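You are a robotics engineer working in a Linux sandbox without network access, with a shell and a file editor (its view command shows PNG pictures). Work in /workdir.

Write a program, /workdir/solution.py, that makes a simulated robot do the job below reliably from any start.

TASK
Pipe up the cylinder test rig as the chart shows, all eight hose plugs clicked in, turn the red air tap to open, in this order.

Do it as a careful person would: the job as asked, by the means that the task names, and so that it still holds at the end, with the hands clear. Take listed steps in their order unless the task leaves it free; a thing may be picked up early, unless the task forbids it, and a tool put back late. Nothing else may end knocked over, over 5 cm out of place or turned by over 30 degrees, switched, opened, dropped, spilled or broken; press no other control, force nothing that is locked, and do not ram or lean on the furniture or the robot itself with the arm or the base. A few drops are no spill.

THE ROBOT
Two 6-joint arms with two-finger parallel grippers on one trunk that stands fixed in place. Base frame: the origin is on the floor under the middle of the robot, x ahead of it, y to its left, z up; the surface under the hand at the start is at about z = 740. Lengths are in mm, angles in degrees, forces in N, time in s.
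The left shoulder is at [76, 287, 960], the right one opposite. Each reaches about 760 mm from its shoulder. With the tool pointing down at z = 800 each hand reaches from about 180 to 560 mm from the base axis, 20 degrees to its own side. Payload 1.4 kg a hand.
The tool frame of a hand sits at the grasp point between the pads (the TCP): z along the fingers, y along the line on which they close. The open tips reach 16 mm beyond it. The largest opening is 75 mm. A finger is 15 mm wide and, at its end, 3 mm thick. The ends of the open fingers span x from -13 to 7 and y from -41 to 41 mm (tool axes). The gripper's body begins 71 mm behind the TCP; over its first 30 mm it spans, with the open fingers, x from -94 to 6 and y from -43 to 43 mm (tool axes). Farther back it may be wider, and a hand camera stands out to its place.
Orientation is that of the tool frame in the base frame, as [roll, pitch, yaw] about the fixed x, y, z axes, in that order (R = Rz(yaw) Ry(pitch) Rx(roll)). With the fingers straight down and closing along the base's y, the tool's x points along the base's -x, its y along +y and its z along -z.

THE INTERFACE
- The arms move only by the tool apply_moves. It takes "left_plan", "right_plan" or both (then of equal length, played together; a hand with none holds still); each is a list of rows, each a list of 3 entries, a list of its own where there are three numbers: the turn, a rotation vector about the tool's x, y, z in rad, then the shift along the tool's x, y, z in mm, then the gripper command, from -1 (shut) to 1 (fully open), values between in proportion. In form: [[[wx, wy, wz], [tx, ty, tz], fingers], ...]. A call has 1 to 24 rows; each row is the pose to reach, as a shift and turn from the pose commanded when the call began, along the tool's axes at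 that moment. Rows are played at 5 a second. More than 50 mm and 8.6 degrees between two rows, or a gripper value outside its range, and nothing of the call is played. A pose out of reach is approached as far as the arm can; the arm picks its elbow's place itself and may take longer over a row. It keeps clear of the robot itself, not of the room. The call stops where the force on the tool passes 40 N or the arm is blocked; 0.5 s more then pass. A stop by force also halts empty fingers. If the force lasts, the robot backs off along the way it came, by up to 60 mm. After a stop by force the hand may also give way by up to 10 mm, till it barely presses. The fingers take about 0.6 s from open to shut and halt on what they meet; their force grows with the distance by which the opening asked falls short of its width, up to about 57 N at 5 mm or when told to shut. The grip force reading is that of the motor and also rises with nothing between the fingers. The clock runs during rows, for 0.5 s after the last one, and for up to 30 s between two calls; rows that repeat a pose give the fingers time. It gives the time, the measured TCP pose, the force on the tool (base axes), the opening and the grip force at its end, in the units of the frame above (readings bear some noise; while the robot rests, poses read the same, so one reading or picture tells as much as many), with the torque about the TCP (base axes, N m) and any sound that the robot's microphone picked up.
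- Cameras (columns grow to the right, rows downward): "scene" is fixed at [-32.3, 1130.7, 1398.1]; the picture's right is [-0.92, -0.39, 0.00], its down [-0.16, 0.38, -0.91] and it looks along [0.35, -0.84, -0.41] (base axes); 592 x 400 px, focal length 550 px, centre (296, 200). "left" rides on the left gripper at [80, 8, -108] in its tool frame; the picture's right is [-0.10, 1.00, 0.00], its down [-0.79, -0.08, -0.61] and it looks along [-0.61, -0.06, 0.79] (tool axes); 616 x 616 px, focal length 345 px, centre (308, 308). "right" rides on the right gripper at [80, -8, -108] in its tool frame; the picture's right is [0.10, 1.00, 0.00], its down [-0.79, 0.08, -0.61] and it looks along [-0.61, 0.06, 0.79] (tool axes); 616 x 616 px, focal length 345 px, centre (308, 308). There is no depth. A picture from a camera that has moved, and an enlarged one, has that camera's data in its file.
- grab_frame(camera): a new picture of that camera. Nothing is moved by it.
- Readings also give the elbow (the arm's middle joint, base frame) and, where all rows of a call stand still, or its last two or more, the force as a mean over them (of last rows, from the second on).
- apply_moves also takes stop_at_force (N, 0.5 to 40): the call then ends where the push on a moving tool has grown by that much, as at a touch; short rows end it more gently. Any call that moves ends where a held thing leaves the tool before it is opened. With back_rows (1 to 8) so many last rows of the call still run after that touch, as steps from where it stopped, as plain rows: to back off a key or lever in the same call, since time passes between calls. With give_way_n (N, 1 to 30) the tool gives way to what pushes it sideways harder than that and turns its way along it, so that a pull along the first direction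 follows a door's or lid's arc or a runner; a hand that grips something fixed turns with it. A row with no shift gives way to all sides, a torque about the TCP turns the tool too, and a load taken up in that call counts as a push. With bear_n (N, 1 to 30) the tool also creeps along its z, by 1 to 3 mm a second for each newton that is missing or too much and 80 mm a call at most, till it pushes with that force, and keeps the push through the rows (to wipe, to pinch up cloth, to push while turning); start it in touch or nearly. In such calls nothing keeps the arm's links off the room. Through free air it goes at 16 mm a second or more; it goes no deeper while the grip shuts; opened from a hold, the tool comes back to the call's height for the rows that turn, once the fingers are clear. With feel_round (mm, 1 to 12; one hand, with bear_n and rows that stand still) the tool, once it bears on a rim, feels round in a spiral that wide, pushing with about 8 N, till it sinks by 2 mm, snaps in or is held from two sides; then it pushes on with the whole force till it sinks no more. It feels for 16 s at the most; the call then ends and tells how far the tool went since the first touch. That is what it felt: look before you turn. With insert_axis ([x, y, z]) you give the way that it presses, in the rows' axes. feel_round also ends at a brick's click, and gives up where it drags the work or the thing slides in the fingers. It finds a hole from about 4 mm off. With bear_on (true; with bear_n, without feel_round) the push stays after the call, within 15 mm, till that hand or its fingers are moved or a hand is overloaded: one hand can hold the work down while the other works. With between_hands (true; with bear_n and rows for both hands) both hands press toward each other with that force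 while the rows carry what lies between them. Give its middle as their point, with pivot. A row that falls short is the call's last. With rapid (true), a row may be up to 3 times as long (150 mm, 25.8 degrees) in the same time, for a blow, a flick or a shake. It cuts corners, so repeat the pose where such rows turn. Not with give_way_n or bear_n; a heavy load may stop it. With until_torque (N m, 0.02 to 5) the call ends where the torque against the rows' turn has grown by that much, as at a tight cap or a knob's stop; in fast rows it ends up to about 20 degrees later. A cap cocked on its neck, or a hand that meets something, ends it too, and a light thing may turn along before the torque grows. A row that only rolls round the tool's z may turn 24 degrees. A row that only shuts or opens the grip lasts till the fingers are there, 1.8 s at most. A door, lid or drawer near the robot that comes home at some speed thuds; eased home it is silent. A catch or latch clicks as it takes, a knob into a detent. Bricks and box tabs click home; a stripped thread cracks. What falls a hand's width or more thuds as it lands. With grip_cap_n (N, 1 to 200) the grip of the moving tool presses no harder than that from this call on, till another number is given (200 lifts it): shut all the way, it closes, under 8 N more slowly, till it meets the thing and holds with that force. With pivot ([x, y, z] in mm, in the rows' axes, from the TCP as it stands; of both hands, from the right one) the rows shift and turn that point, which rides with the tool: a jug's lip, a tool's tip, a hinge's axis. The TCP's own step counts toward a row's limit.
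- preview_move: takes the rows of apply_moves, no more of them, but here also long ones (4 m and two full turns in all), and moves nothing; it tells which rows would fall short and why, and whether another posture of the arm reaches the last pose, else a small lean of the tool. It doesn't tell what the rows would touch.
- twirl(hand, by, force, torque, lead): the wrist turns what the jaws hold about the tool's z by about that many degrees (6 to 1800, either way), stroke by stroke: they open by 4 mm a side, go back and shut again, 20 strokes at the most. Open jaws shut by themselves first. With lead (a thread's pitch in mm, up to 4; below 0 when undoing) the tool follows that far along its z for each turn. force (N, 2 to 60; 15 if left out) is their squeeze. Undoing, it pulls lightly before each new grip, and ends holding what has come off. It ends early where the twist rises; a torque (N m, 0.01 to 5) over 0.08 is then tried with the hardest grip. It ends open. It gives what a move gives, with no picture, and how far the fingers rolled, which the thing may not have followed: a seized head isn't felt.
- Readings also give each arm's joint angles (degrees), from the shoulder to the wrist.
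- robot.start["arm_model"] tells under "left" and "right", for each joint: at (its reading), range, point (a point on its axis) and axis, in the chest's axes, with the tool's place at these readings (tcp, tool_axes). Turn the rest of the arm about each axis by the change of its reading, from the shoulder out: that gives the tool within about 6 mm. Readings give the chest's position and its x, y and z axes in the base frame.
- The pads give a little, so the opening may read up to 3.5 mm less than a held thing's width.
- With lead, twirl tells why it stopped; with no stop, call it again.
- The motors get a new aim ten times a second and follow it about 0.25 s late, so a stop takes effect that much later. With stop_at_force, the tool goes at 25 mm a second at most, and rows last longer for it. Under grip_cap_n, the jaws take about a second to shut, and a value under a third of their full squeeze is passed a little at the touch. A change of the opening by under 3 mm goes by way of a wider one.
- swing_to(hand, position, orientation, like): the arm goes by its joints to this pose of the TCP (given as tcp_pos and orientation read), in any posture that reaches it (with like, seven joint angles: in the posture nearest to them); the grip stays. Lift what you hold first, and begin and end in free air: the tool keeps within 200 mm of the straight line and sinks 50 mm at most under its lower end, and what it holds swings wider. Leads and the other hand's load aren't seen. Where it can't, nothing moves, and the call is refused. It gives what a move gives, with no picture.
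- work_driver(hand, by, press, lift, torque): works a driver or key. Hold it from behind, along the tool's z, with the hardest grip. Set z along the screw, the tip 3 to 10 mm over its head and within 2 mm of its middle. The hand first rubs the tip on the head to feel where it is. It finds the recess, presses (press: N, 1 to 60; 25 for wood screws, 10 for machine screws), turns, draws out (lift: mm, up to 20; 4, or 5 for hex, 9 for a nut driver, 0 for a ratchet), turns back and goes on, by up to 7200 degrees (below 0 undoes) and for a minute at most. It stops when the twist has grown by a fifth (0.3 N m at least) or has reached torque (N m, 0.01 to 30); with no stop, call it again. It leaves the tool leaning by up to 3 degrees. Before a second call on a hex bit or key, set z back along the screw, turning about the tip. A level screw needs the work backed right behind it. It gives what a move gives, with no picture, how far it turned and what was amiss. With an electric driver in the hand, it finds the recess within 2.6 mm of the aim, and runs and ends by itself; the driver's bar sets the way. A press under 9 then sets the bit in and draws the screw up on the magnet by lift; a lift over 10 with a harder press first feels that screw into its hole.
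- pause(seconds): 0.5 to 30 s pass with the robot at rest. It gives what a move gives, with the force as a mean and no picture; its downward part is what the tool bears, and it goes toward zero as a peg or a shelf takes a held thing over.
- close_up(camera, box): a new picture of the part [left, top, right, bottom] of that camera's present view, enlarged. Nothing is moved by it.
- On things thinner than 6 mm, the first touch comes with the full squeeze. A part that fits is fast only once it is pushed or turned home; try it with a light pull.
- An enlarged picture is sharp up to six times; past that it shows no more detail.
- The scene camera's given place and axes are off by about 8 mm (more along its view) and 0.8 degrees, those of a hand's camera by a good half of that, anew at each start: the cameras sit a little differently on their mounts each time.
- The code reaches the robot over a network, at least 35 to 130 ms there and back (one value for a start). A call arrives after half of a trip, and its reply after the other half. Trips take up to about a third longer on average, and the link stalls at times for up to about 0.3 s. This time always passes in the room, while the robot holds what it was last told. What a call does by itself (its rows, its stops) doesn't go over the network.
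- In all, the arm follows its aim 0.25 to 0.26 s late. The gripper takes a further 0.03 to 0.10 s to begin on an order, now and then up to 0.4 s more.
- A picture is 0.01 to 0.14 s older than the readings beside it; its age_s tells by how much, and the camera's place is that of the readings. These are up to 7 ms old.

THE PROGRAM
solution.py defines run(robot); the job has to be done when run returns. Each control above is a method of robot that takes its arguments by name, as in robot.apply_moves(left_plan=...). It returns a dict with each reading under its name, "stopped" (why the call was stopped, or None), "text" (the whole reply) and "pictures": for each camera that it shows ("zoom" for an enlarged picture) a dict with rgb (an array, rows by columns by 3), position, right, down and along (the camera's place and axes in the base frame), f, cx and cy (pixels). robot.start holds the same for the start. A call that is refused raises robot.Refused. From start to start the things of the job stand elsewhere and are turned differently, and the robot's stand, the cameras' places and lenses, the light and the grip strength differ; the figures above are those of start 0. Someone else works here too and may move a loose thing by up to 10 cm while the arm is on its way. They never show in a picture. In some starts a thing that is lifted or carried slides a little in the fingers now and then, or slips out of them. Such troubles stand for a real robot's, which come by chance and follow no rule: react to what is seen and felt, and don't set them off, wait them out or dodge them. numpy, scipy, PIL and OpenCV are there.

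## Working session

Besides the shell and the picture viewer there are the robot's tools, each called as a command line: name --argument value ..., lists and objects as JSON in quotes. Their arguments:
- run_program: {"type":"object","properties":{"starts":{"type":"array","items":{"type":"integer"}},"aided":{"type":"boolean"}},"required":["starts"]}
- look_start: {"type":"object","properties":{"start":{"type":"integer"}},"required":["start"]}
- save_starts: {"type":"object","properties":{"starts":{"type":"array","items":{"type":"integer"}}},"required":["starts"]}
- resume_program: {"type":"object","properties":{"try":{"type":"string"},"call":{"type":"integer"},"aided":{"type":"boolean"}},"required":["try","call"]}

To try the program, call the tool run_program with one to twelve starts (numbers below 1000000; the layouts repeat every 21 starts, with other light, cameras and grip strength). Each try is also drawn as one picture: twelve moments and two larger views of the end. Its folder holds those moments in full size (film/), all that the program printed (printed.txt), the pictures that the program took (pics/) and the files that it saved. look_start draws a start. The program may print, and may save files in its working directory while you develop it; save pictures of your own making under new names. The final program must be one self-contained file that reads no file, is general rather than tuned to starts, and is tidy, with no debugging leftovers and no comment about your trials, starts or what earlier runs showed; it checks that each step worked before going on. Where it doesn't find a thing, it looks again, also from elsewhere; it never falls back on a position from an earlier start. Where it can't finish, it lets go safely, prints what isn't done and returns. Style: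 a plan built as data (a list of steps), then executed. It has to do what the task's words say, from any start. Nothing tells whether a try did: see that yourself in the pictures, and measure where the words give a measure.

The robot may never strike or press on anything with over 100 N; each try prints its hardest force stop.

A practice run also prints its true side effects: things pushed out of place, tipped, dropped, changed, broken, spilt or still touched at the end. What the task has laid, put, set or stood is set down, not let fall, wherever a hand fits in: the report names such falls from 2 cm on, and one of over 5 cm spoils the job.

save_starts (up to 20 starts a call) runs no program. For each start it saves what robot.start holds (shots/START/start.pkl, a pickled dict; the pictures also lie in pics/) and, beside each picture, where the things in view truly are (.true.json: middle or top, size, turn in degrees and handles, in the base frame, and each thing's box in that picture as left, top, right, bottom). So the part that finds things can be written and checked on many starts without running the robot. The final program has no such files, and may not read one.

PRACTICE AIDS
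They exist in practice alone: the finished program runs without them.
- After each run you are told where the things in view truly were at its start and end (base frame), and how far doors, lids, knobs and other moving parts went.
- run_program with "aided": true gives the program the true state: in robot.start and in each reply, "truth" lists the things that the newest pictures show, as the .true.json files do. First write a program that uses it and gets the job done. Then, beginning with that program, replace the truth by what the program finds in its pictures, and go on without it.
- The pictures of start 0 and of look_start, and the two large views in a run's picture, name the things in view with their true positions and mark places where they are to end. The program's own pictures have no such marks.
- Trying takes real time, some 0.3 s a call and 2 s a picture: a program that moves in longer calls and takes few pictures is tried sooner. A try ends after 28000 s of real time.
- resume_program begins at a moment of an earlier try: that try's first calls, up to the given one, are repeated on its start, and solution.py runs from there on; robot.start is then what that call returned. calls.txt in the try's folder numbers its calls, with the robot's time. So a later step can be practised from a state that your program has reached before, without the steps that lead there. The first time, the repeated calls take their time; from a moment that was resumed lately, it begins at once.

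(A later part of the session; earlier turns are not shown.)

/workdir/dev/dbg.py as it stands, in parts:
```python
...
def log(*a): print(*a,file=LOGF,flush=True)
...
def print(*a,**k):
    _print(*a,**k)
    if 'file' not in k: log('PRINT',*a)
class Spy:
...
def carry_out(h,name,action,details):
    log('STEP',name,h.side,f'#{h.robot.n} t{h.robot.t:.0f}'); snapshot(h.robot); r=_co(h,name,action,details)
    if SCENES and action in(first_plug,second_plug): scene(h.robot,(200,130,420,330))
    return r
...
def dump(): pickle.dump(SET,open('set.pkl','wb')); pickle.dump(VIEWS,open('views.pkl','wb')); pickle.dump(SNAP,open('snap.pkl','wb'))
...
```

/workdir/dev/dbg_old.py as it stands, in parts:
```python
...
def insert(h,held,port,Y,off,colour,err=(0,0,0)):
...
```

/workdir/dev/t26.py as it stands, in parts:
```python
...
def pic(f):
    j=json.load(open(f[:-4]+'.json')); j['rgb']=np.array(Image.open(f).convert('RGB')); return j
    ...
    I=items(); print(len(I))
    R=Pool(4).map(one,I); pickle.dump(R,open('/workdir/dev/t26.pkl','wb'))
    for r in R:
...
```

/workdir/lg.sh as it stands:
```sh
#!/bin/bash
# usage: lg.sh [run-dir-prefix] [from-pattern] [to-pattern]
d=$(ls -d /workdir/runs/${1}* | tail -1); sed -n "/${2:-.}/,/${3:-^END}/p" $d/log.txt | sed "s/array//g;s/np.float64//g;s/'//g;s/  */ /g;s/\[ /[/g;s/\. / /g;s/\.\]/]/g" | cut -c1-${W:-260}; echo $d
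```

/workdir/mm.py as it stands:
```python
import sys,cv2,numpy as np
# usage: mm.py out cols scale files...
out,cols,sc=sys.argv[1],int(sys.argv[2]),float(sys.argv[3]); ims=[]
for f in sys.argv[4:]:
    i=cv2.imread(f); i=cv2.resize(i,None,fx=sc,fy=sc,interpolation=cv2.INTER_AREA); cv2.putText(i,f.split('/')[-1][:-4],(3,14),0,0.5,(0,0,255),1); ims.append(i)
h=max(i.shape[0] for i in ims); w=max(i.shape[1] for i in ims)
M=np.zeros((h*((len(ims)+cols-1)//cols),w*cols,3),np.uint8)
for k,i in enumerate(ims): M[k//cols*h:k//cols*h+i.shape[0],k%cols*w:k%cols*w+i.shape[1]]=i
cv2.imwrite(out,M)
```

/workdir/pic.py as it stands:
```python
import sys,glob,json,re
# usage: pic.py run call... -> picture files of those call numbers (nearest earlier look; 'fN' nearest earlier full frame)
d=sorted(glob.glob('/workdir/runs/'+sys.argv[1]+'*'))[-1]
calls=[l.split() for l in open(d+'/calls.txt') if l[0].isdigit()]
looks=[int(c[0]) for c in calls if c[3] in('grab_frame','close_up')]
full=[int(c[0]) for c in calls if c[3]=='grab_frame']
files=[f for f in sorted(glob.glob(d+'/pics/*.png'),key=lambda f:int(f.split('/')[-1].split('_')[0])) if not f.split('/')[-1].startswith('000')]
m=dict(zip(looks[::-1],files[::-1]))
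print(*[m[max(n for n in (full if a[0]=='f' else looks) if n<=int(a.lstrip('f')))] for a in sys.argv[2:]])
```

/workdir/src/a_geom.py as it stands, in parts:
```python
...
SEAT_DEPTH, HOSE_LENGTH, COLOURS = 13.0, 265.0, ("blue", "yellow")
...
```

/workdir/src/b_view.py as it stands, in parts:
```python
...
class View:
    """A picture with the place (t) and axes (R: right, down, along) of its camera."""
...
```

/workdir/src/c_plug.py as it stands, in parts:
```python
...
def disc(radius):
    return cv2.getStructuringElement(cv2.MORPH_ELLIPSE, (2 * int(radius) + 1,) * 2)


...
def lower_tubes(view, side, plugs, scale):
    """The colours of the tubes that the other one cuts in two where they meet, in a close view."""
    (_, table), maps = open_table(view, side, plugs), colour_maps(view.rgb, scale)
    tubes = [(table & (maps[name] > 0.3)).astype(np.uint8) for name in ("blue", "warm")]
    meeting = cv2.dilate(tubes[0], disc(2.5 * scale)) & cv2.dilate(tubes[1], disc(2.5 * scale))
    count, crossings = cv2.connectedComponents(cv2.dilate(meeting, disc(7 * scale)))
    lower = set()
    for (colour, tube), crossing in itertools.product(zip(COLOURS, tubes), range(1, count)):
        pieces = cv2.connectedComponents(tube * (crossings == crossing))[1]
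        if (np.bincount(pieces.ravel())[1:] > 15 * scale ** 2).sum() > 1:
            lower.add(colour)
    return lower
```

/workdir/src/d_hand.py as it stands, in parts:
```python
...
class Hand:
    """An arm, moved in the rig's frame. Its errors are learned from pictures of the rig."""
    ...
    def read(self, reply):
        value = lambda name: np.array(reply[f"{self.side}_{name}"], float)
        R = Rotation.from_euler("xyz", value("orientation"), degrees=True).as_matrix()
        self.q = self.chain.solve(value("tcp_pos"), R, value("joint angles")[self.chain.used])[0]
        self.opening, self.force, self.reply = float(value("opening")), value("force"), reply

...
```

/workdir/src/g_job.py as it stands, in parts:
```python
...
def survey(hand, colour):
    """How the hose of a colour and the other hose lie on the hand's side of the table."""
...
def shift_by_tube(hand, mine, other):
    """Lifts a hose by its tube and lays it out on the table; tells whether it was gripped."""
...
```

View /workdir/view/a.png

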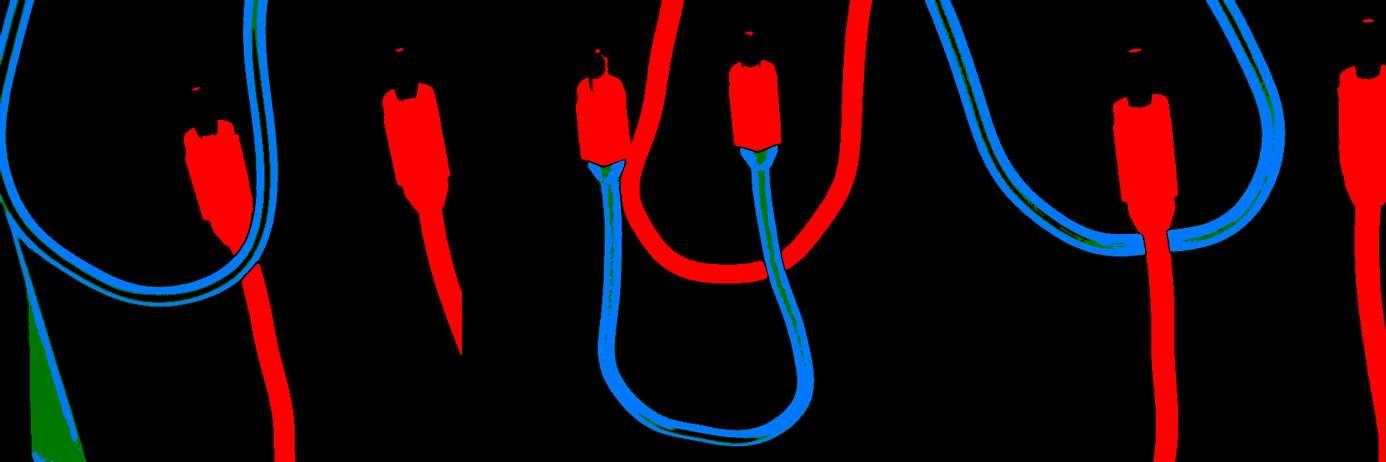

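```bash
cd /workdir && cat > /tmp/e.py <<'E'
import sys,re; sys.path.insert(0,'/workdir/dev'); from ed import *
sub('src/c_plug.py','''    tubes = [(table & (maps[name] > 0.3)).astype(np.uint8) for name in ("blue", "warm")]
''','''    tubes = [cv2.morphologyEx(np.uint8(table & tube), cv2.MORPH_CLOSE, disc(1.7 * scale))
             for tube in (maps["blue"] > 0.05, maps["warm"] > 0.3)]
''')
E
python3 /tmp/e.py; cat > dev/t31.py <<'E'
exec(open('/workdir/dev/t26.py').read().split("def items")[0])
import subprocess
open_table=lambda v,s,p:(None,np.ones(v.rgb.shape[:2],bool))
for r in('041_start49','041_start53','041_start43','041_start38','041_start42','041_start14'):
    L=[l.split() for l in open(f'/workdir/runs/{r}/log.txt') if 'lower' in l]
    fs=subprocess.check_output(['python3','pic.py',r]+[l[1][1:] for l in L]).decode().split()
    print(r,[''.join(sorted(c[0] for c in lower_tubes(View(pic(f),np.eye(3),np.zeros(3)),1,[],float(l[-1])))) for f,l in zip(fs,L)])
E
python3 dev/t31.py
cat > dev/x3.py <<'E'
def run(robot):
    robot=Spy(robot); H={s:Hand(robot,s) for s in('left','right')}
    def bytube(h,attempt,colour):
        if attempt<2: shift_by_tube(h,*survey(h,colour))
    try:
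        for me,him in(('left','right'),('right','left')):
            h=H[me]; carry_out(H[him],'park',park,()); carry_out(h,'find the rig',get_bearings,())
            for colour in COLOURS: carry_out(h,'tube',bytube,(colour,))
            survey(h,'yellow')
    except Exception: log(traceback.format_exc()); raise
    finally: dump(); log('END',robot.n,robot.t)
E
./mk.sh dev/x3.py
```

```text
041_start49 ['b', 'b', 'b', 'b']
041_start53 ['y', 'y', 'y', 'y']
041_start43 ['b', 'b', 'b', 'b']
041_start38 ['y', 'y', 'y', 'y', 'y', 'y', 'y', 'y', 'by', 'by', 'by', 'by', 'by', 'by']
041_start42 ['']
041_start14 ['', '']
```

run_program --starts '[42,47]' --aided true

```text
start 42: the program ran to its end; ended at 276 s after 137 calls; force stops 0; side effects: none; picture: runs/042_start42/film.png
truly, at the start (base frame, mm): yellow air hose middle [432.0, 359.0, 744.0]; yellow hose plug middle [345.0, 400.0, 748.0], turned 81.0 degrees; yellow hose plug middle [337.0, 347.0, 748.0], turned 81.0 degrees; blue air hose middle [396.0, 261.0, 744.0]; blue hose plug middle [305.0, 291.0, 748.0], turned 88.0 degrees; blue hose plug middle [303.0, 237.0, 748.0], turned 88.0 degrees; yellow air hose middle [396.0, -195.0, 744.0]; yellow hose plug middle [318.0, -139.0, 748.0], turned 71.0 degrees; yellow hose plug middle [300.0, -190.0, 748.0], turned 71.0 degrees; blue air hose middle [554.0, -288.0, 744.0]; blue hose plug middle [477.0, -233.0, 748.0], turned 71.0 degrees; blue hose plug middle [459.0, -284.0, 748.0], turned 70.0 degrees; red air tap middle [516.0, -55.0, 796.0], turned to 0.0 degrees (shut 0.0, open -90.0); valve bonnet middle [331.0, -422.0, 767.0], turned 90.0 degrees; valve bonnet middle [394.0, -419.0, 767.0], turned 85.0 degrees
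truly, at the end (base frame, mm): yellow air hose middle [389.0, 373.0, 756.0]; yellow hose plug middle [308.0, 322.0, 748.0], turned -78.0 degrees; yellow hose plug middle [297.0, 400.0, 750.0], turned -87.0 degrees; blue air hose middle [386.0, 271.0, 753.0]; blue hose plug middle [306.0, 198.0, 751.0], turned -67.0 degrees; blue hose plug middle [299.0, 289.0, 749.0], turned -70.0 degrees; yellow air hose middle [392.0, -215.0, 751.0]; yellow hose plug middle [303.0, -163.0, 748.0], turned 86.0 degrees; yellow hose plug middle [304.0, -283.0, 748.0], turned 110.0 degrees; blue air hose middle [558.0, -298.0, 744.0]; blue hose plug middle [493.0, -232.0, 748.0], turned 63.0 degrees; blue hose plug middle [460.0, -283.0, 748.0], turned 67.0 degrees; red air tap middle [516.0, -55.0, 796.0], turned to 0.0 degrees (shut 0.0, open -90.0); valve bonnet middle [331.0, -422.0, 767.0], turned 90.0 degrees; valve bonnet middle [394.0, -419.0, 767.0], turned 85.0 degrees; valve bonnet middle [454.0, -422.0, 767.0], turned 92.0 degrees
truly, parts that move: red air tap turns from 0 (shut) to -90 (open) degrees: 0 at the start, 0 to 0 on the way, 0 at the end
tube: the fingers don't get round the tube

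start 47: the program ran to its end; ended at 341 s after 164 calls; force stops 0; side effects: none; picture: runs/042_start47/film.png
truly, at the start (base frame, mm): yellow air hose middle [451.0, 242.0, 744.0]; yellow hose plug middle [357.0, 260.0, 748.0], turned 96.0 degrees; yellow hose plug middle [362.0, 206.0, 748.0], turned 95.0 degrees; blue air hose middle [457.0, 115.0, 744.0]; blue hose plug middle [365.0, 139.0, 748.0], turned 92.0 degrees; blue hose plug middle [367.0, 85.0, 748.0], turned 92.0 degrees; yellow air hose middle [500.0, -334.0, 744.0]; yellow hose plug middle [424.0, -275.0, 748.0], turned 69.0 degrees; yellow hose plug middle [405.0, -325.0, 748.0], turned 68.0 degrees; blue air hose middle [521.0, -436.0, 744.0]; blue hose plug middle [431.0, -405.0, 748.0], turned 87.0 degrees; blue hose plug middle [428.0, -459.0, 748.0], turned 87.0 degrees; red air tap middle [566.0, -205.0, 796.0], turned to 0.0 degrees (shut 0.0, open -90.0); blue t-shirt middle [318.0, 503.0, 766.0], its own corners (two of the hem, then the upper outer ends) [[429.0, 450.0, 742.0], [307.0, 427.0, 742.0], [411.0, 573.0, 751.0], [405.0, 375.0, 741.0]], the middle of its top edge [217.0, 469.0, 743.0], 17% lying open
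truly, at the end (base frame, mm): yellow air hose middle [446.0, 255.0, 749.0]; yellow hose plug middle [350.0, 227.0, 749.0], turned -101.0 degrees; yellow hose plug middle [369.0, 335.0, 748.0], turned -116.0 degrees; blue air hose middle [440.0, 137.0, 748.0]; blue hose plug middle [355.0, 204.0, 748.0], turned 70.0 degrees; blue hose plug middle [351.0, 109.0, 748.0], turned 76.0 degrees; yellow air hose middle [450.0, -303.0, 744.0]; yellow hose plug middle [361.0, -251.0, 748.0], turned 79.0 degrees; yellow hose plug middle [356.0, -347.0, 748.0], turned 96.0 degrees; blue air hose middle [519.0, -428.0, 744.0]; blue hose plug middle [441.0, -355.0, 748.0], turned 68.0 degrees; blue hose plug middle [421.0, -471.0, 748.0], turned 93.0 degrees; red air tap middle [566.0, -205.0, 796.0], turned to 0.0 degrees (shut 0.0, open -90.0); blue t-shirt middle [318.0, 503.0, 766.0], its own corners (two of the hem, then the upper outer ends) [[429.0, 450.0, 742.0], [307.0, 427.0, 742.0], [411.0, 573.0, 751.0], [399.0, 371.0, 741.0]], the middle of its top edge [217.0, 469.0, 743.0], 17% lying open; valve bonnet middle [381.0, -572.0, 767.0], turned 90.0 degrees; valve bonnet middle [444.0, -569.0, 767.0], turned 85.0 degrees
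truly, parts that move: red air tap turns from 0 (shut) to -90 (open) degrees: 0 at the start, 0 to 0 on the way, 0 at the end
find the rig: the rig is seen too poorly
tube: the right hand can't rise there
tube: the right hand can't rise there
```

```bash
cd /workdir; for r in 42 47; do W=220 ./lg.sh 042_start$r | grep -E 'survey|lower|PRINT|lift|tube|STOP|/runs'; done; python3 mm.py view/a.png 4 0.55 $(for r in 42 47; do python3 pic.py 042_start$r $(grep survey runs/042_start$r/log.txt | sed -E 's/.*#([0-9]+) open.*/\1/' | awk '{printf "f%d ",$1-3}'); done)
```

```text
STEP tube left #18 t26
 survey #24 open True covered False False [[-215 292.4 747.8] az-1 t89 s0.78 d[1 0.4 -0.2] Ty88t90, [-213.3 346.2 748 ] az-2 t89 s0.77 d[0.7 0.2 0 ] Ty88t90] other [([-169., 455]), ([-177., 402])]
 lift 200 #30 t52 [-70.9 327.5 756.8][96 -1 0] F[-0 -0 3] op4.3
 by tube True #38 t71 [-73.7 329.9 831.5][-80 10 -0] F[-2 1 -2] op27.4
STEP tube left #38 t71
 lower #43 set() 5.1
 lower #47 set() 5.7
 survey #47 open True covered False False [[-172.5 455.6 747.9] az-9 t88 s0.86 d[1.5 0.6 -0.1] Ty81t90, [-180.7 402.3 747.4] az-8 t87 s0.81 d[1.3 0.3 -0.6] Ty81t90] other [([-218., 346]), ([-210., 256])]
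 lift 200 #53 t98 [-30.4 400.6 757.6][83 -0 -0] F[2 0 1] op4.7
 by tube True #61 t117 [-72.1 450.3 830.1][-80 10 0] F[0 0 -2] op26.6
 lower #66 set() 5.2
 lower #70 set() 5.4
 survey #70 open True covered False False [[-212.3 376.5 747.3] az13 t85 s0.74 d[-1.3 -0.5 -0.7] Ty-78t89, [-225.1 455.4 747.6] az-4 t83 s0.71 d[-3.1 0.4 -2.4] Ty-87t69] other [([-211., 254]), ([-219., 346])]
STEP tube right #85 t159
 lower #92 set() 4.4
 survey #92 open True covered False False [[-46.7 -180.3 748 ] az-19 t88 s0.74 d[-4.7 -2.3 -0 ] Ty71t90, [-64.8 -230.8 747.9] az-19 t89 s0.74 d[-4.8 -1.8 -0.1] Ty70t90] other [([-217., -138]), ([-199., -87])]
 by tube False #92 t174 [-218.8 -160 998.3][-1 22 -0] F[2 -0 1] op74.9
STEP tube right #92 t174
 lower #99 set() 4.3
 survey #99 open True covered False False [[-221.8 -136 748.3] az-20 t89 s0.79 d[-2.8 -1 0.3] Ty71t90, [-201.3 -84.9 748.2] az-20 t89 s0.77 d[-0.3 -0.9 0.2] Ty71t90] other [([-60., -232]), ([-42., -181])]
PRINT tube: the fingers dont get round the tube
 lower #117 set() 4.3
 survey #117 open True covered False False [[-228.1 -134.6 747.6] az-19 t85 s0.81 d[-2.1 -1.6 -0.4] Ty71t90, [-207.5 -80.9 748 ] az-19 t88 s0.79 d[0.5 0.1 -0 ] Ty72t90] other [([-58., -232]), ([-25., -181])]
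 lift 200 #122 t242 [-79.7 -163 756.4][64 -0 -0] F[2 1 2] op4.3
 by tube True #129 t255 [-74.7 -170.5 830.5][80 10 -0] F[-1 1 -1] op27.4
 lower #137 set() 4.3
 survey #137 open True covered False False [[-214.7 -108.4 748.7] az-4 t90 s0.83 d[1.3 -0.4 0.7] Ty86t92, [-216.8 -228.7 747.9] az23 t86 s0.78 d[-1.8 -0.7 -0.1] Ty110t92] other [([-58., -230]), ([-25., -179])]
/workdir/runs/042_start42
PRINT find the rig: the rig is seen too poorly
STEP tube left #24 t41
 survey #30 open True covered False False [[-202.5 289.8 747.7] az2 t88 s0.64 d[-0.5 -0.2 -0.3] Ty92t90, [-203.7 343.5 747.4] az2 t88 s0.62 d[0.3 -0.5 -0.6] Ty92t90] other [([-208., 465]), ([-203., 411])]
 lift 200 #36 t67 [-59.8 340.3 760.2][-73 0 1] F[-5 2 0] op4.9
 by tube True #43 t80 [-77.3 351.5 830.2][-80 12 1] F[1 -1 -2] op26.7
STEP tube left #43 t80
 survey #50 open False covered False False [[-225.3 485.2 749.3] az-31 t89 s0.78 d[-0.3 -0.8 1.3] Ty59t90, [-218 502 748] az-17 t90 s0.55 d[-3 2 2] Ty79t89] other [([-199., 418]), ([-213., 313])]
 lift 200 #56 t108 [-93 424.7 759.6][37 -0 0] F[-2 1 3] op4.3
 by tube True #63 t124 [-72.9 470.3 830.9][-80 10 1] F[2 -0 -1] op27.0
 survey #82 open False covered False False [[-218.2 430.9 748.8] az-11 t84 s0.82 d[0.8 -1.1 -0.2] Ty-101t85] other [([-210., 406]), ([-213., 312])]
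STEP tube right #100 t205
 survey #106 open True covered False False [[-141.4 -201.3 747.9] az-3 t89 s0.75 d[-3.4 -1.3 -0.1] Ty87t90, [-144.4 -255 747.9] az-2 t89 s0.69 d[-3.4 -1 -0.1] Ty87t90] other [([-163., -124]), ([-144., -74])]
 lift 200 #112 t234 [-6.8 -250.6 757.7][64 0 -0] F[6 1 2] op4.6
PRINT tube: the right hand cant rise there
 survey #123 open True covered False False [[-143.4 -196.4 748.2] az-2 t88 s0.81 d[-2.4 -0.4 0.2] Ty88t90, [-142.5 -267 747.3] az2 t88 s0.66 d[0.5 -1 -0.7] Ty92t90] other [([-143., -72]), ([-162., -122])]
 lift 200 #129 t270 [1.9 -222.6 757.2][83 -0 -0] F[-1 0 2] op4.6
PRINT tube: the right hand cant rise there
STEP tube right #133 t275
 lower #138 set() 3.7
 lower #142 {yellow, blue} 3.6
 survey #142 open True covered True True [[-144.1 -70.7 747.7] az-19 t88 s0.84 d[0.9 -0.7 -0.3] Ty71t90, [-166.9 -122 748 ] az-19 t88 s0.81 d[-2.9 -2 0 ] Ty71t90] other [([-144., -266]), ([-125., -149])]
 lift 200 #148 t308 [-17.3 -153.3 757.9][66 0 -0] F[-2 0 1] op4.6
 by tube True #155 t321 [-65.9 -109.6 831.4][80 10 -1] F[-2 -0 -1] op26.7
 lower #160 set() 4.8
 lower #164 set() 5.0
 survey #164 open True covered False False [[-211.9 -142.7 747.7] az6 t88 s0.86 d[1.1 -0.7 -0.3] Ty96t90, [-207.2 -46.5 747.8] az-11 t89 s0.85 d[0.8 -0.5 -0.2] Ty79t90] other [([-127., -153]), ([-143., -266])]
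/workdir/runs/042_start47
```

View /workdir/view/a.png

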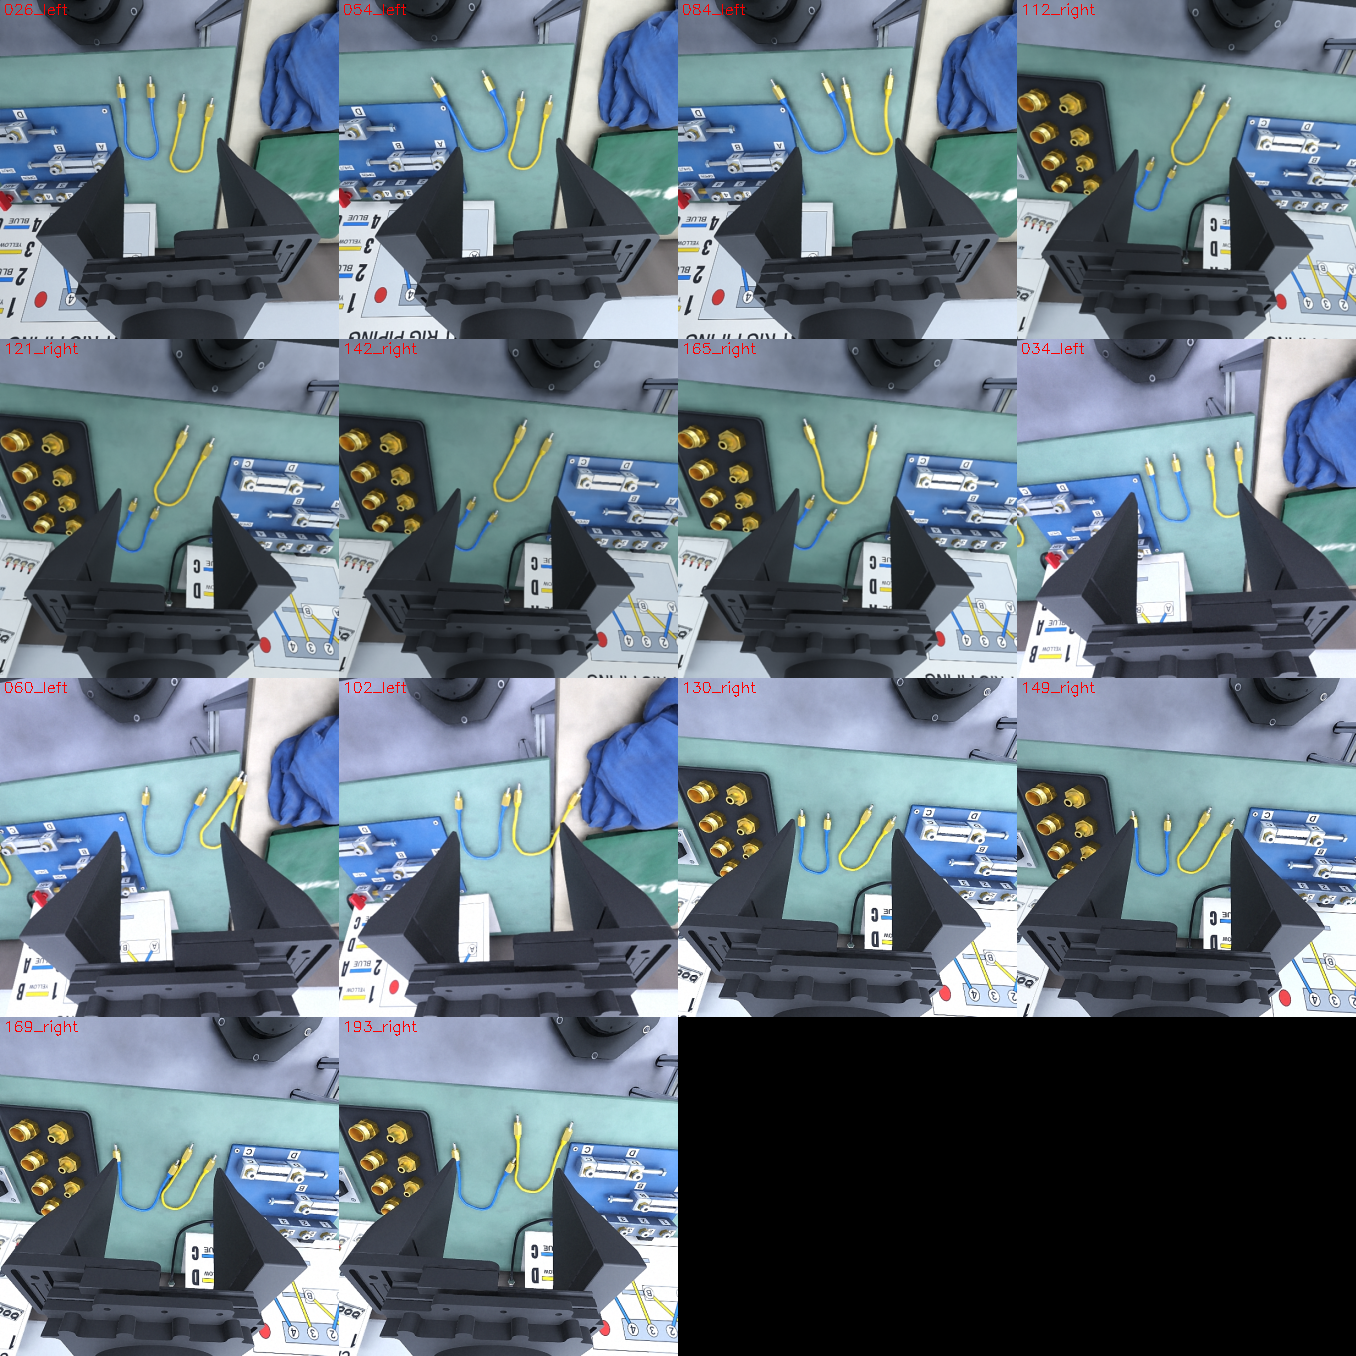

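```bash
cd /workdir && wc -l src/*.py && cat src/g_job.py
```

```text
  114 src/a_geom.py
  187 src/b_view.py
  243 src/c_plug.py
  316 src/d_hand.py
   98 src/e_room.py
  251 src/f_grip.py
  452 src/g_job.py
   68 src/h_plan.py
 1729 total
# ---------------------------------------------------------------- finding the hoses

class Lying(NamedTuple):
    """A hose on the table: its plugs, points along its tube, whether the other lies over it."""
    plugs: list
    marks: np.ndarray
    covered: bool

    def room(self, places):
        return cdist(places, self.marks).min(1, initial=np.inf)


def covered_colours(hand, view, plugs):
    """The colours of the hoses that lie under the other one in a view."""
    blue, yellow = trace_tubes(view, hand.sign, plugs).values()
    meeting = blue[cdist(blue, yellow).min(1, initial=np.inf) < 16]
    if not len(meeting):
        return set()
    middle = (meeting.min(0) + meeting.max(0)) / 2
    near = hand.zoom(view, middle, 70 + 1.3 * np.ptp(meeting, axis=0).max())
    return lower_tubes(near, hand.sign, plugs, near.f / near.depth(middle))


def survey(hand, colour):
    """How the hose of a colour and the other hose lie on the hand's side of the table."""
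    def lying(name):
        return Lying([plug for plug in plugs if plug.colour == name][:2],
                     np.vstack([marks[name] for marks in traces]), name in covered)

    views, plugs, covered = [], [], set()
    for aside, lean in itertools.product((270, 200, 320), (-5, 22)):
        aside += hand.sign * (RIG_MIDDLE[1] - hand.errors[10])
        travel(hand, *hand.pose(hand.stance(300, aside, 1000, lean)))
        hand.set_fingers(75)
        views.append(hand.look())
        found = plugs + [plug for plug in lying_plugs(views[-1]) if is_loose(views[-1], plug)]
        plugs = []
        for plug in sorted(found, key=lambda plug: -plug.score):
            if (plug.score > 0.52 and beside_rig(plug.middle, hand.sign, 0, 430)
                    and ROOM.hard_gap(np.r_[plug.middle, 0][None]) > 3
                    and all(np.linalg.norm(plug.middle - other.middle) > 13 for other in plugs)):
                plugs.append(plug)
        covered |= covered_colours(hand, views[-1], plugs)
        if lean > 0 and sum(plug.colour == colour for plug in plugs) > 1:
            break
    traces = [trace_tubes(view, hand.sign, plugs) for view in views]
    return tuple(map(lying, sorted(COLOURS, key=lambda name: name != colour)))


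def other_leg(plug, plugs, along=80.0):
    """How far to the left of a plug, seen toward its hose, the hose's other leg runs."""
    return sum(np.cross(plug.axis, other.at(along) - plug.middle)[2] for other in plugs)


def lies_open(plugs):
    """Whether both plugs of a hose are seen, with its legs side by side and not crossed."""
    if len(plugs) < 2 or plugs[0].axis @ plugs[1].axis < 0.6:
        return False
    gaps = [other_leg(plugs[0], plugs, along) for along in (0.0, 60.0)]
    return min(gaps) > 20 or max(gaps) < -20


def look_from(hand, target, yaw, lean, nearest):
    """A view of a target from one side, or None where the hand has no room for that."""
    for distance in nearest + np.arange(0, 100, 30):
        pose = viewpoint(hand, target, yaw, lean, distance, above=14)
        if ROOM.is_free(hand, *pose):
            travel(hand, *pose)
            return hand.look()
    return None


def pin_down(hand, priors, yaw):
    """Looks at the rig from several sides, and yields the loose plugs on which two looks agree.

    Each prior comes with the width to search; a later one is for where the first fits badly.
    """
    seen = []
    for turned, lean in ((-25, 35), (20, 40), (0, 15), (-55, 35), (50, 35), (-5, 55)):
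        hand.set_fingers(AROUND_PLUG)
        view = look_from(hand, (seen + [priors[0][0]])[0].middle, yaw + turned, lean, 240)
        if not view:
            continue
        for earlier in seen:
            again = loose_plugs(hand, view, earlier.loosened(1.5, 5), 100, least=0.53)
            if again:
                seen.remove(earlier)
                yield again[0]
                break
        else:
            for prior, size in priors:
                new = loose_plugs(hand, view, prior, size)
                if new and new[0].score > 0.6:
                    break
            seen = sorted(seen + new, key=lambda plug: -plug.score)[:3]


# ---------------------------------------------------------------- bringing a plug within reach

HANDY_SLANTS = (63, 67, 71)
EASY_SLANTS = (75, 85, 95, 105, 115, 125, 135, 60)
ANY_SLANTS = EASY_SLANTS + (-90, -105, -75, -120, -60, -45, 45, 30)


def handy_grips(hand, port, plugs, plug):
    """Ways to take one of the plugs on the table so that it can be plugged in."""
    ways = grips(hand, plug, [-UP], HANDY_SLANTS, port=port)
    return between_neighbours(hand, plug, ways, plugs)


def easy_grips(hand, plugs, plug):
    """Ways to take a plug from above so that it can be laid down with its tip to the robot."""
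    ways = grips(hand, plug, [-UP], EASY_SLANTS, rises=(0, -4, -7))
    return between_neighbours(hand, plug, ways, plugs)


def any_grips(hand, plugs, plug):
    """Ways to take a plug only to move it: first from above and clear of other plugs."""
    around = [heading(-hand.sign * yaw) for yaw in (45, 20, 70, 0, 90, -20, -45)]
    aslant = [unit(out * heading(yaw) - UP) for out in (0.35, 0.8, 2) for yaw in range(0, 360, 45)]
    from_above = partial(grips, hand, plug, [-UP], ANY_SLANTS, rises=(0, -4, -7))
    yield from between_neighbours(hand, plug, from_above(), plugs)
    yield from (grip._replace(opening=CLOSE_TO_PLUG) for grip in from_above())
    yield from grips(hand, plug, around, (50, 40, 60, 30, 75, 15))
    yield from grips(hand, plug, aslant, ANY_SLANTS, depths=(12.5,), rises=(0, -5, 5))


def crowding(hand, places, other):
    """How badly a hose over these places would lie: on the other hose, or off the open table."""
    x, aside = places[:, 0], hand.sign * (places[:, 1] - RIG_MIDDLE[1])
    edges = np.min([aside - 145, 420 - aside, x + 280, np.maximum(55 - x, aside - 225)], 0)
    near = np.maximum(30 - other.room(places), 0)
    return 15 * near.max() + 2 * (near ** 2).mean() + 3 * (np.maximum(35 - edges, 0) ** 2).mean()


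def free_spots(hand, other, side, awkward):
    """New places for the held plug on the table, the best first; awkward ones cost extra."""
    def handy(spot):
        return all(any(grips(hand, spot.changed(np.r_[x, 0, 0, 0, 0, 0], spot.doubt), [-UP],
                             HANDY_SLANTS[:1])) for x in (-12, 12))

    here, offers = hand.pose()[0], []
    along = np.arange(-20, 130, 15.0)
    gaps = np.outer((0, 0.5, 1), np.interp(along, (0, 125), (100, 50)))
    for x, y, yaw in itertools.product(range(-230, -20, 20), range(195, 400, 20),
                                       (0, -15, 15, -30, 30, -60, 60, -90, 90, -120, 120)):
        spot = Plug(hand.held.colour, [x, RIG_MIDDLE[1] + hand.sign * y, TABLE_Z + HEX_R],
                    heading(yaw), spread(3, 5))
        covers = spot.at(along) + side * gaps[..., None] * np.cross(UP, spot.axis)
        way = np.linalg.norm((spot.middle - here)[:2])
        cost = 0.5 * way + 2.5 * abs(yaw) + crowding(hand, covers.reshape(-1, 3), other)
        if way > 30:
            offers += [(cost, spot, handy)] * (abs(yaw) < 20) + [(cost + awkward, spot, bool)]
    return (spot for _, spot, suits in sorted(offers, key=lambda offer: offer[0]) if suits(spot))


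def lay_down(hand, other, side, awkward=2000):
    """Lays the held hose down on a free spot.

    Its free end is on the left (1) or right (-1) side. That lands first, and the held end is
    drawn away from it, so that the legs don't cross.
    """
    higher = np.clip(hand.pose()[0][2] - TABLE_Z - 110, 0, 100)
    for spot in free_spots(hand, other, side, awkward):
        across = side * np.cross(UP, spot.axis)
        for slope, raised in ((0, 0), (0.18, 1), (0.35, 4)):
            axis = unit(spot.axis + slope * UP)
            down, R = pose_for(hand.held, spot.middle + raised * UP, axis, -UP)
            way = [down + 20 * spot.axis + 30 * across + 90 * UP, down + 25 * across + 30 * UP]
            top = way[0] + higher * UP, R @ turn(-np.radians(0.25 * higher) * EY)
            if (ROOM.allows(hand, down, R, AROUND_PLUG, gap=-3)
                    and all(ROOM.allows(hand, place, R, AROUND_PLUG) for place in way)
                    and ROOM.allows(hand, *top, AROUND_PLUG)):
                travel(hand, *top, side)
                for place, step in zip(way + [down + 8 * UP, down], (20, 15, 10, 4)):
                    hand.move(place, R, step)
                return release(hand, -R[:, 2])
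    raise Setback("there is no free spot for the hose")


def shift_by_plug(hand, plug, ways, mine, other, whole=True, awkward=2000):
    """Moves a plug, or its whole hose, to a free spot; tells whether it could be gripped."""
    if not take(hand, plug, partial(ways, hand, mine.plugs + other.plugs)):
        return False
    lift(hand, 160 if whole else 60)
    side = np.sign(np.cross(plug.axis, mine.marks - plug.middle)[:, 2].sum())
    lay_down(hand, other, side, awkward)
    return True


def tube_grips(hand, mine, other):
    """Ways to take a hose by its tube, near the middle."""
    out = cdist(mine.marks, [plug.middle for plug in mine.plugs] or [RIG_MIDDLE]).min(1)
    for place in mine.marks[np.argsort(-out)][:len(out) // 4:6]:
        bit = mine.marks[np.linalg.norm(mine.marks - place, axis=1) < 12, :2]
        widths, axes = np.linalg.eigh(np.cov(bit.T, ddof=0))
        if len(bit) > 15 and widths[1] > 4 * widths[0] and other.room([place])[0] > 18:
            tube = Plug(None, [*bit.mean(0), TABLE_Z + HEX_R], np.r_[axes[:, 1], 0], None)
            yield from grips(hand, tube, [-UP], (90, -90, 75, -75, 105, -105), depths=(11.5,))


def shift_by_tube(hand, mine, other):
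    """Lifts a hose by its tube and lays it out on the table; tells whether it was gripped."""
    def cost(y):
        covers = itertools.product(range(-225, -60, 15), (y - 28, y, y + 28), [TABLE_Z + 4])
        return crowding(hand, np.array(list(covers), float), other)

    grip = next(tube_grips(hand, mine, other), None)
    if not grip:
        return False
    hand.set_fingers(AROUND_PLUG)
    travel(hand, grip.p + grip.way_in, grip.R)
    hand.move(grip.p, grip.R, step=10)
    hand.settle(grip.p - 3 * UP, grip.R, tries=2)
    hand.set_fingers(0)
    if hand.opening < 1.5:
        hand.missed.append((grip.p, grip.R))
        raise Setback("the fingers don't get round the tube")
    lift(hand, 200)
    lanes = RIG_MIDDLE[1] + hand.sign * np.array([280, 260, 300, 240, 320, 220, 340, 360])
    y = min(lanes, key=cost)
    travel(hand, np.array([-190, y, TABLE_Z + 190]), attitude(-80 * hand.sign, 10))
    for x, height in ((-165, 110), (-70, 22)):
        hand.move(np.array([x, y, TABLE_Z + height]), step=15)
    release(hand, UP)
    return True


def sort_out(hand, hoses, wanted, count):
    """Shifts the first of two hoses, or else the other; an odd count tries its other plug first.

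    The better plug is the wanted one or that with more room, but of crossed legs that whose
    hose points higher. The hose that isn't wanted yet only has to get out of the way.
    """
    def merit(plug):
        room = other.room([plug.middle])[0]
        return (plug is wanted and room > 15, room) if lies_open(mine.plugs) else plug.axis[2]

    def by_plug(ways):
        light = lies_open(mine.plugs) and not mine.covered and count < 2
        return any(shift_by_plug(hand, plug, ways, mine, other, not (light and plug is wanted),
                                 2000 if wanted in mine.plugs else 100)
                   for plug in sorted(mine.plugs, key=merit, reverse=count % 2 == 0))

    for mine, other in (hoses, hoses[::-1]):
        if by_plug(easy_grips) or shift_by_tube(hand, mine, other) or by_plug(any_grips):
            return
    raise Setback("the hose lies out of reach")


def clear_rig(hand, colour, mine, other):
    """Takes a hose that lies loose on the rig back to the table."""
    on_rig = Plug(colour, RIG_MIDDLE + [-40, 70 * hand.sign, 0], np.zeros(3),
                  spread([70, 70, 14], [60, 60, 30]))
    if not any(shift_by_plug(hand, plug, any_grips, mine, other)
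               for plug in pin_down(hand, [(on_rig, 330)], -40 * hand.sign)):
        raise Setback(f"no {colour} hose is to be found within reach")


def stand_aside(hand, plug, spot):
    """Stands the free end of a hose on an open spot of the rig's plate."""
    if not take(hand, plug, partial(any_grips, hand, [])):
        raise Setback(f"the free {plug.colour} plug can't be gripped")
    carry_upright(hand, ((*plug.middle[:2], 850), (*spot, 850), (*spot, PLATE_Z - PLUG_TIP + 3)))
    release(hand, 0.3 * UP - hand.pose()[1][:, 2])


# ---------------------------------------------------------------- the steps

def park(hand, attempt=0):
    goal = hand.stance(280, 380, 1020, 0)
    if hand.sightings:
        travel(hand, *hand.pose(goal))
    else:
        hand.follow(hand.sweep(goal))


def get_bearings(hand, attempt):
    """Finds the rig and learns the arm's errors from pictures of it."""
    if hand.fingertips:
        return
    hand.sightings = []
    hand.set_fingers(75)
    hand.follow(hand.sweep(hand.stance(300, (50, -30, 150)[attempt % 3], 1030, 15)))
    if not find_rig(hand):
        raise Setback("the rig isn't in view")
    views = []
    for yaw, lean, distance in ((20, 10, 330), (0, 45, 260), (60, 45, 260), (55, 15, 300),
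                                (20, -5, 340), (25, 50, 280)):
        p, R = viewpoint(hand, RIG_MIDDLE, -hand.sign * yaw, lean, distance)
        while ROOM.soft_gap(placed(gripper_balls(hand.sign, 75), p, R)) < 30:
            p = p + 10 * UP
        if ROOM.allows(hand, p, R, 75, gap=30):
            travel(hand, p, R)
            views.append(hand.look())
    if len(hand.sightings) < 4:
        raise Setback("the rig is seen too poorly")
    tips = find_fingertips([view.picture["rgb"] for view in views])
    if len(tips) < 2:
        raise Setback("the fingertips aren't in view")
    hand.fingertips = views[-1].picture, hand.opening / 2 + 1.75, tips
    hand.learn()


def fetch_hose(hand, attempt, hose):
    """Takes a hose by the plug that leaves its other end on the trailing side.

    A hose that lies over it is first moved away, and so is the hose itself where its legs
    cross or the plug is awkward to grip. Tells how the other hose lies.
    """
    for shifts in range(8):
        mine, other = survey(hand, hose.colour)
        if not mine.plugs:
            if not shift_by_tube(hand, mine, other):
                clear_rig(hand, hose.colour, mine, other)
            continue
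        covered = mine.covered and other.plugs
        plug = max(mine.plugs, key=lambda plug: hose.trailing * other_leg(plug, mine.plugs))
        choices = partial(handy_grips, hand, hose.cylinder, mine.plugs + other.plugs)
        if (lies_open(mine.plugs) and not covered or shifts > 5) and take(hand, plug, choices):
            return other
        other_first = covered and (shifts % 2 or not other.covered)
        hoses = (other, mine) if other_first else (mine, other)
        sort_out(hand, hoses, plug, (attempt + shifts) // 2)
    raise Setback(f"the {hose.colour} hose can't be gripped for plugging in")


def way_down(hand, hose):
    """Looks how the held plug lies now, and gives the poses that bring it to the cylinder."""
    look_at_held(hand)
    port = hose.cylinder
    for yaw in APPROACHES[port] if socket_yaw(hand, hand.held, port) is not None else ():
        # The hanging end comes down a little way off, so that it doesn't land on the cylinder.
        aside = 25 * heading(yaw + 90 * hose.trailing)
        poses = [over_socket(hand.held, port, yaw, height, aside - back * heading(yaw))
                 for height, back in ((85, 40), (85, 0), (10, 0))]
        if all(ROOM.allows(hand, *pose, ON_PLUG) for pose in poses):
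            return poses
    raise Setback(f"the {hose.colour} plug has turned in the fingers")


def first_plug(hand, attempt, hose):
    """Takes a hose from the table and plugs one end into the cylinder, or else lays it back."""
    if hose.cylinder in ROOM.seated or hose.valve in ROOM.seated:
        return
    other = fetch_hose(hand, attempt, hose)
    try:
        lift(hand, 30)
        travel(hand, *way_down(hand, hose)[0], hose.trailing)
        _, high, low = way_down(hand, hose)
        hand.move(*high)
        hand.move(*low, step=15)
        plug_in(hand, hose.cylinder, hose)
    except Setback:
        if hand.has_plug():
            hand.relax()
            lift(hand, 100)
            lay_down(hand, other, hose.trailing)
        raise


def second_plug(hand, attempt, hose):
    """Takes the free end of a hose that stands on the rig and plugs it in, too."""
    fixed, port = sorted((hose.cylinder, hose.valve), key=lambda port: port not in ROOM.seated)
    if port in ROOM.seated:
        return
    if fixed not in ROOM.seated:
        raise Setback(f"the {hose.colour} hose isn't on the rig")
    near = Plug(hose.colour, ROOM.hoses[hose][1], UP, spread([15, 15, 10], [14, 14, 2]))
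    far = Plug(hose.colour, socket(fixed) - 12 * UP, UP, spread([55, 55, 16], [30, 30, 12]))
    plug = next(pin_down(hand, [(near, 130), (far, 280)][attempt % 2:], hose.look_yaw), None)
    if plug is None:
        raise Setback(f"the free {hose.colour} plug isn't to be seen")
    ROOM.hoses[hose] = seat(fixed), plug.middle
    # At a small slant the hose lies between the fingers' roots, and needs slack for that.
    has_slack = np.linalg.norm(socket(port) - socket(fixed)) < 130
    slants = (63, 60, 57, 54, 50, 45) if has_slack else (63, 60, 57)
    facings = [heading(yaw) for yaw in np.roll(hose.grip_yaws, -(attempt // 2))]
    if not take(hand, plug, partial(grips, hand, facings=facings, slants=slants, depths=(12.5,),
                                    rises=(0, 3, 5.5), port=port)):
        stand_aside(hand, plug, hose.open_spot)
        ROOM.hoses[hose] = seat(fixed), np.array([*hose.open_spot, PLATE_Z - PLUG_TIP])
        raise Setback(f"the free {hose.colour} plug had to be moved first")
    yaw = socket_yaw(hand, hand.held, port)
    if yaw is None:
        raise Setback(f"socket {port} is out of reach")
    carry_upright(hand, [(*plug.middle[:2], 860), *(hose.detour if port == hose.valve else ()),
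                         socket(port) + 64 * UP - 30 * heading(yaw)], yaw)
    hand.move(*over_socket(hand.held, port, yaw, 25), step=15)
    plug_in(hand, port, hose)


def check_plugs(hand, attempt):
    """Strikes off the sockets in which no plug is to be seen any more."""
    shares = {port: [] for port in ROOM.seated}
    for yaw, lean in ((10, 45), (35, 50), (60, 45), (25, 25)):
        view = look_from(hand, RIG_MIDDLE + 30 * UP, -hand.sign * yaw, lean, 320)
        for port in shares if view else ():
            uv = view.pixels(socket(port) + np.outer((1, 4, 9, 14, 19), UP))
            if view.shows(uv).all():
                shares[port].append(sample(colour_maps(view.rgb, 1.0)["warm"], uv[None]).mean())
    ROOM.seated = [port for port in shares if not shares[port] or np.median(shares[port]) > 0.45]


def tap_angle(hand, yaw):
    """How far the red handle is turned, in degrees, from the box that best fits a picture."""
    travel(hand, *viewpoint(hand, TAP_HANDLE, yaw, 30, 230, above=14))
    view = hand.zoom(hand.look(), TAP_HANDLE, 90)
    r, g, b = np.moveaxis(blur(view.rgb, 1.5), 2, 0)
    red = (r > 1.7 * g + 10) & (r > 1.5 * b + 10)
    corners = np.array(list(itertools.product((-26, 20), (-4, 4), (-10, 10))), float)

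    def overlap(angle):
        uv = view.pixels(TAP_HANDLE + corners @ turn(UP * np.radians(angle)).T)
        box = cv2.fillConvexPoly(np.zeros(red.shape, np.uint8), cv2.convexHull(uv.astype(int)), 1)
        return (red & (box > 0)).sum() / (red | (box > 0)).sum()

    angle = max(range(-110, 21), key=overlap)
    if overlap(angle) < 0.5:
        raise Setback("the tap's handle isn't in view")
    return angle


def open_tap(hand, attempt):
    """Turns the tap: first held by the handle's ends, then by its sides."""
    def at_tap(yaw, back=0):
        R = attitude(yaw, 53)
        return TAP_HANDLE + 2 * UP - R @ [-2, 0, 8 + back], R

    if len(ROOM.seated) < len(SOCKETS):
        raise Setback("the tap stays shut, since a plug is missing")
    for stroke in range(5):
        hand.set_fingers(66)
        angle = tap_angle(hand, (75, 55, 90)[attempt % 3])
        if angle < TAP_OPEN + 3 + stroke // 2:
            return
        first, last = (90 + min(angle, 0), 22) if angle > -45 else (90, 70)
        while first > 78 and hand.joints(*at_tap(first, 55), hand.home, margin=5) is None:
            first -= 3
        travel(hand, *at_tap(first, 55))
        hand.move(*at_tap(first, 25), step=15)
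        hand.settle(*at_tap(first, 25), within=2)
        hand.move(*at_tap(first), step=8)
        hand.set_fingers(0)
        way = [hand.q]
        for yaw in np.linspace(first, last, 3 + int(abs(first - last) / 4))[1:]:
            way += hand.line(*at_tap(yaw), begin=way[-1]) or []
        hand.follow(way[1:], rest=2)
        hand.relax()
        hand.set_fingers(66)
        hand.move(*at_tap(last, 55), step=15)
    raise Setback("the tap doesn't stay open")
```

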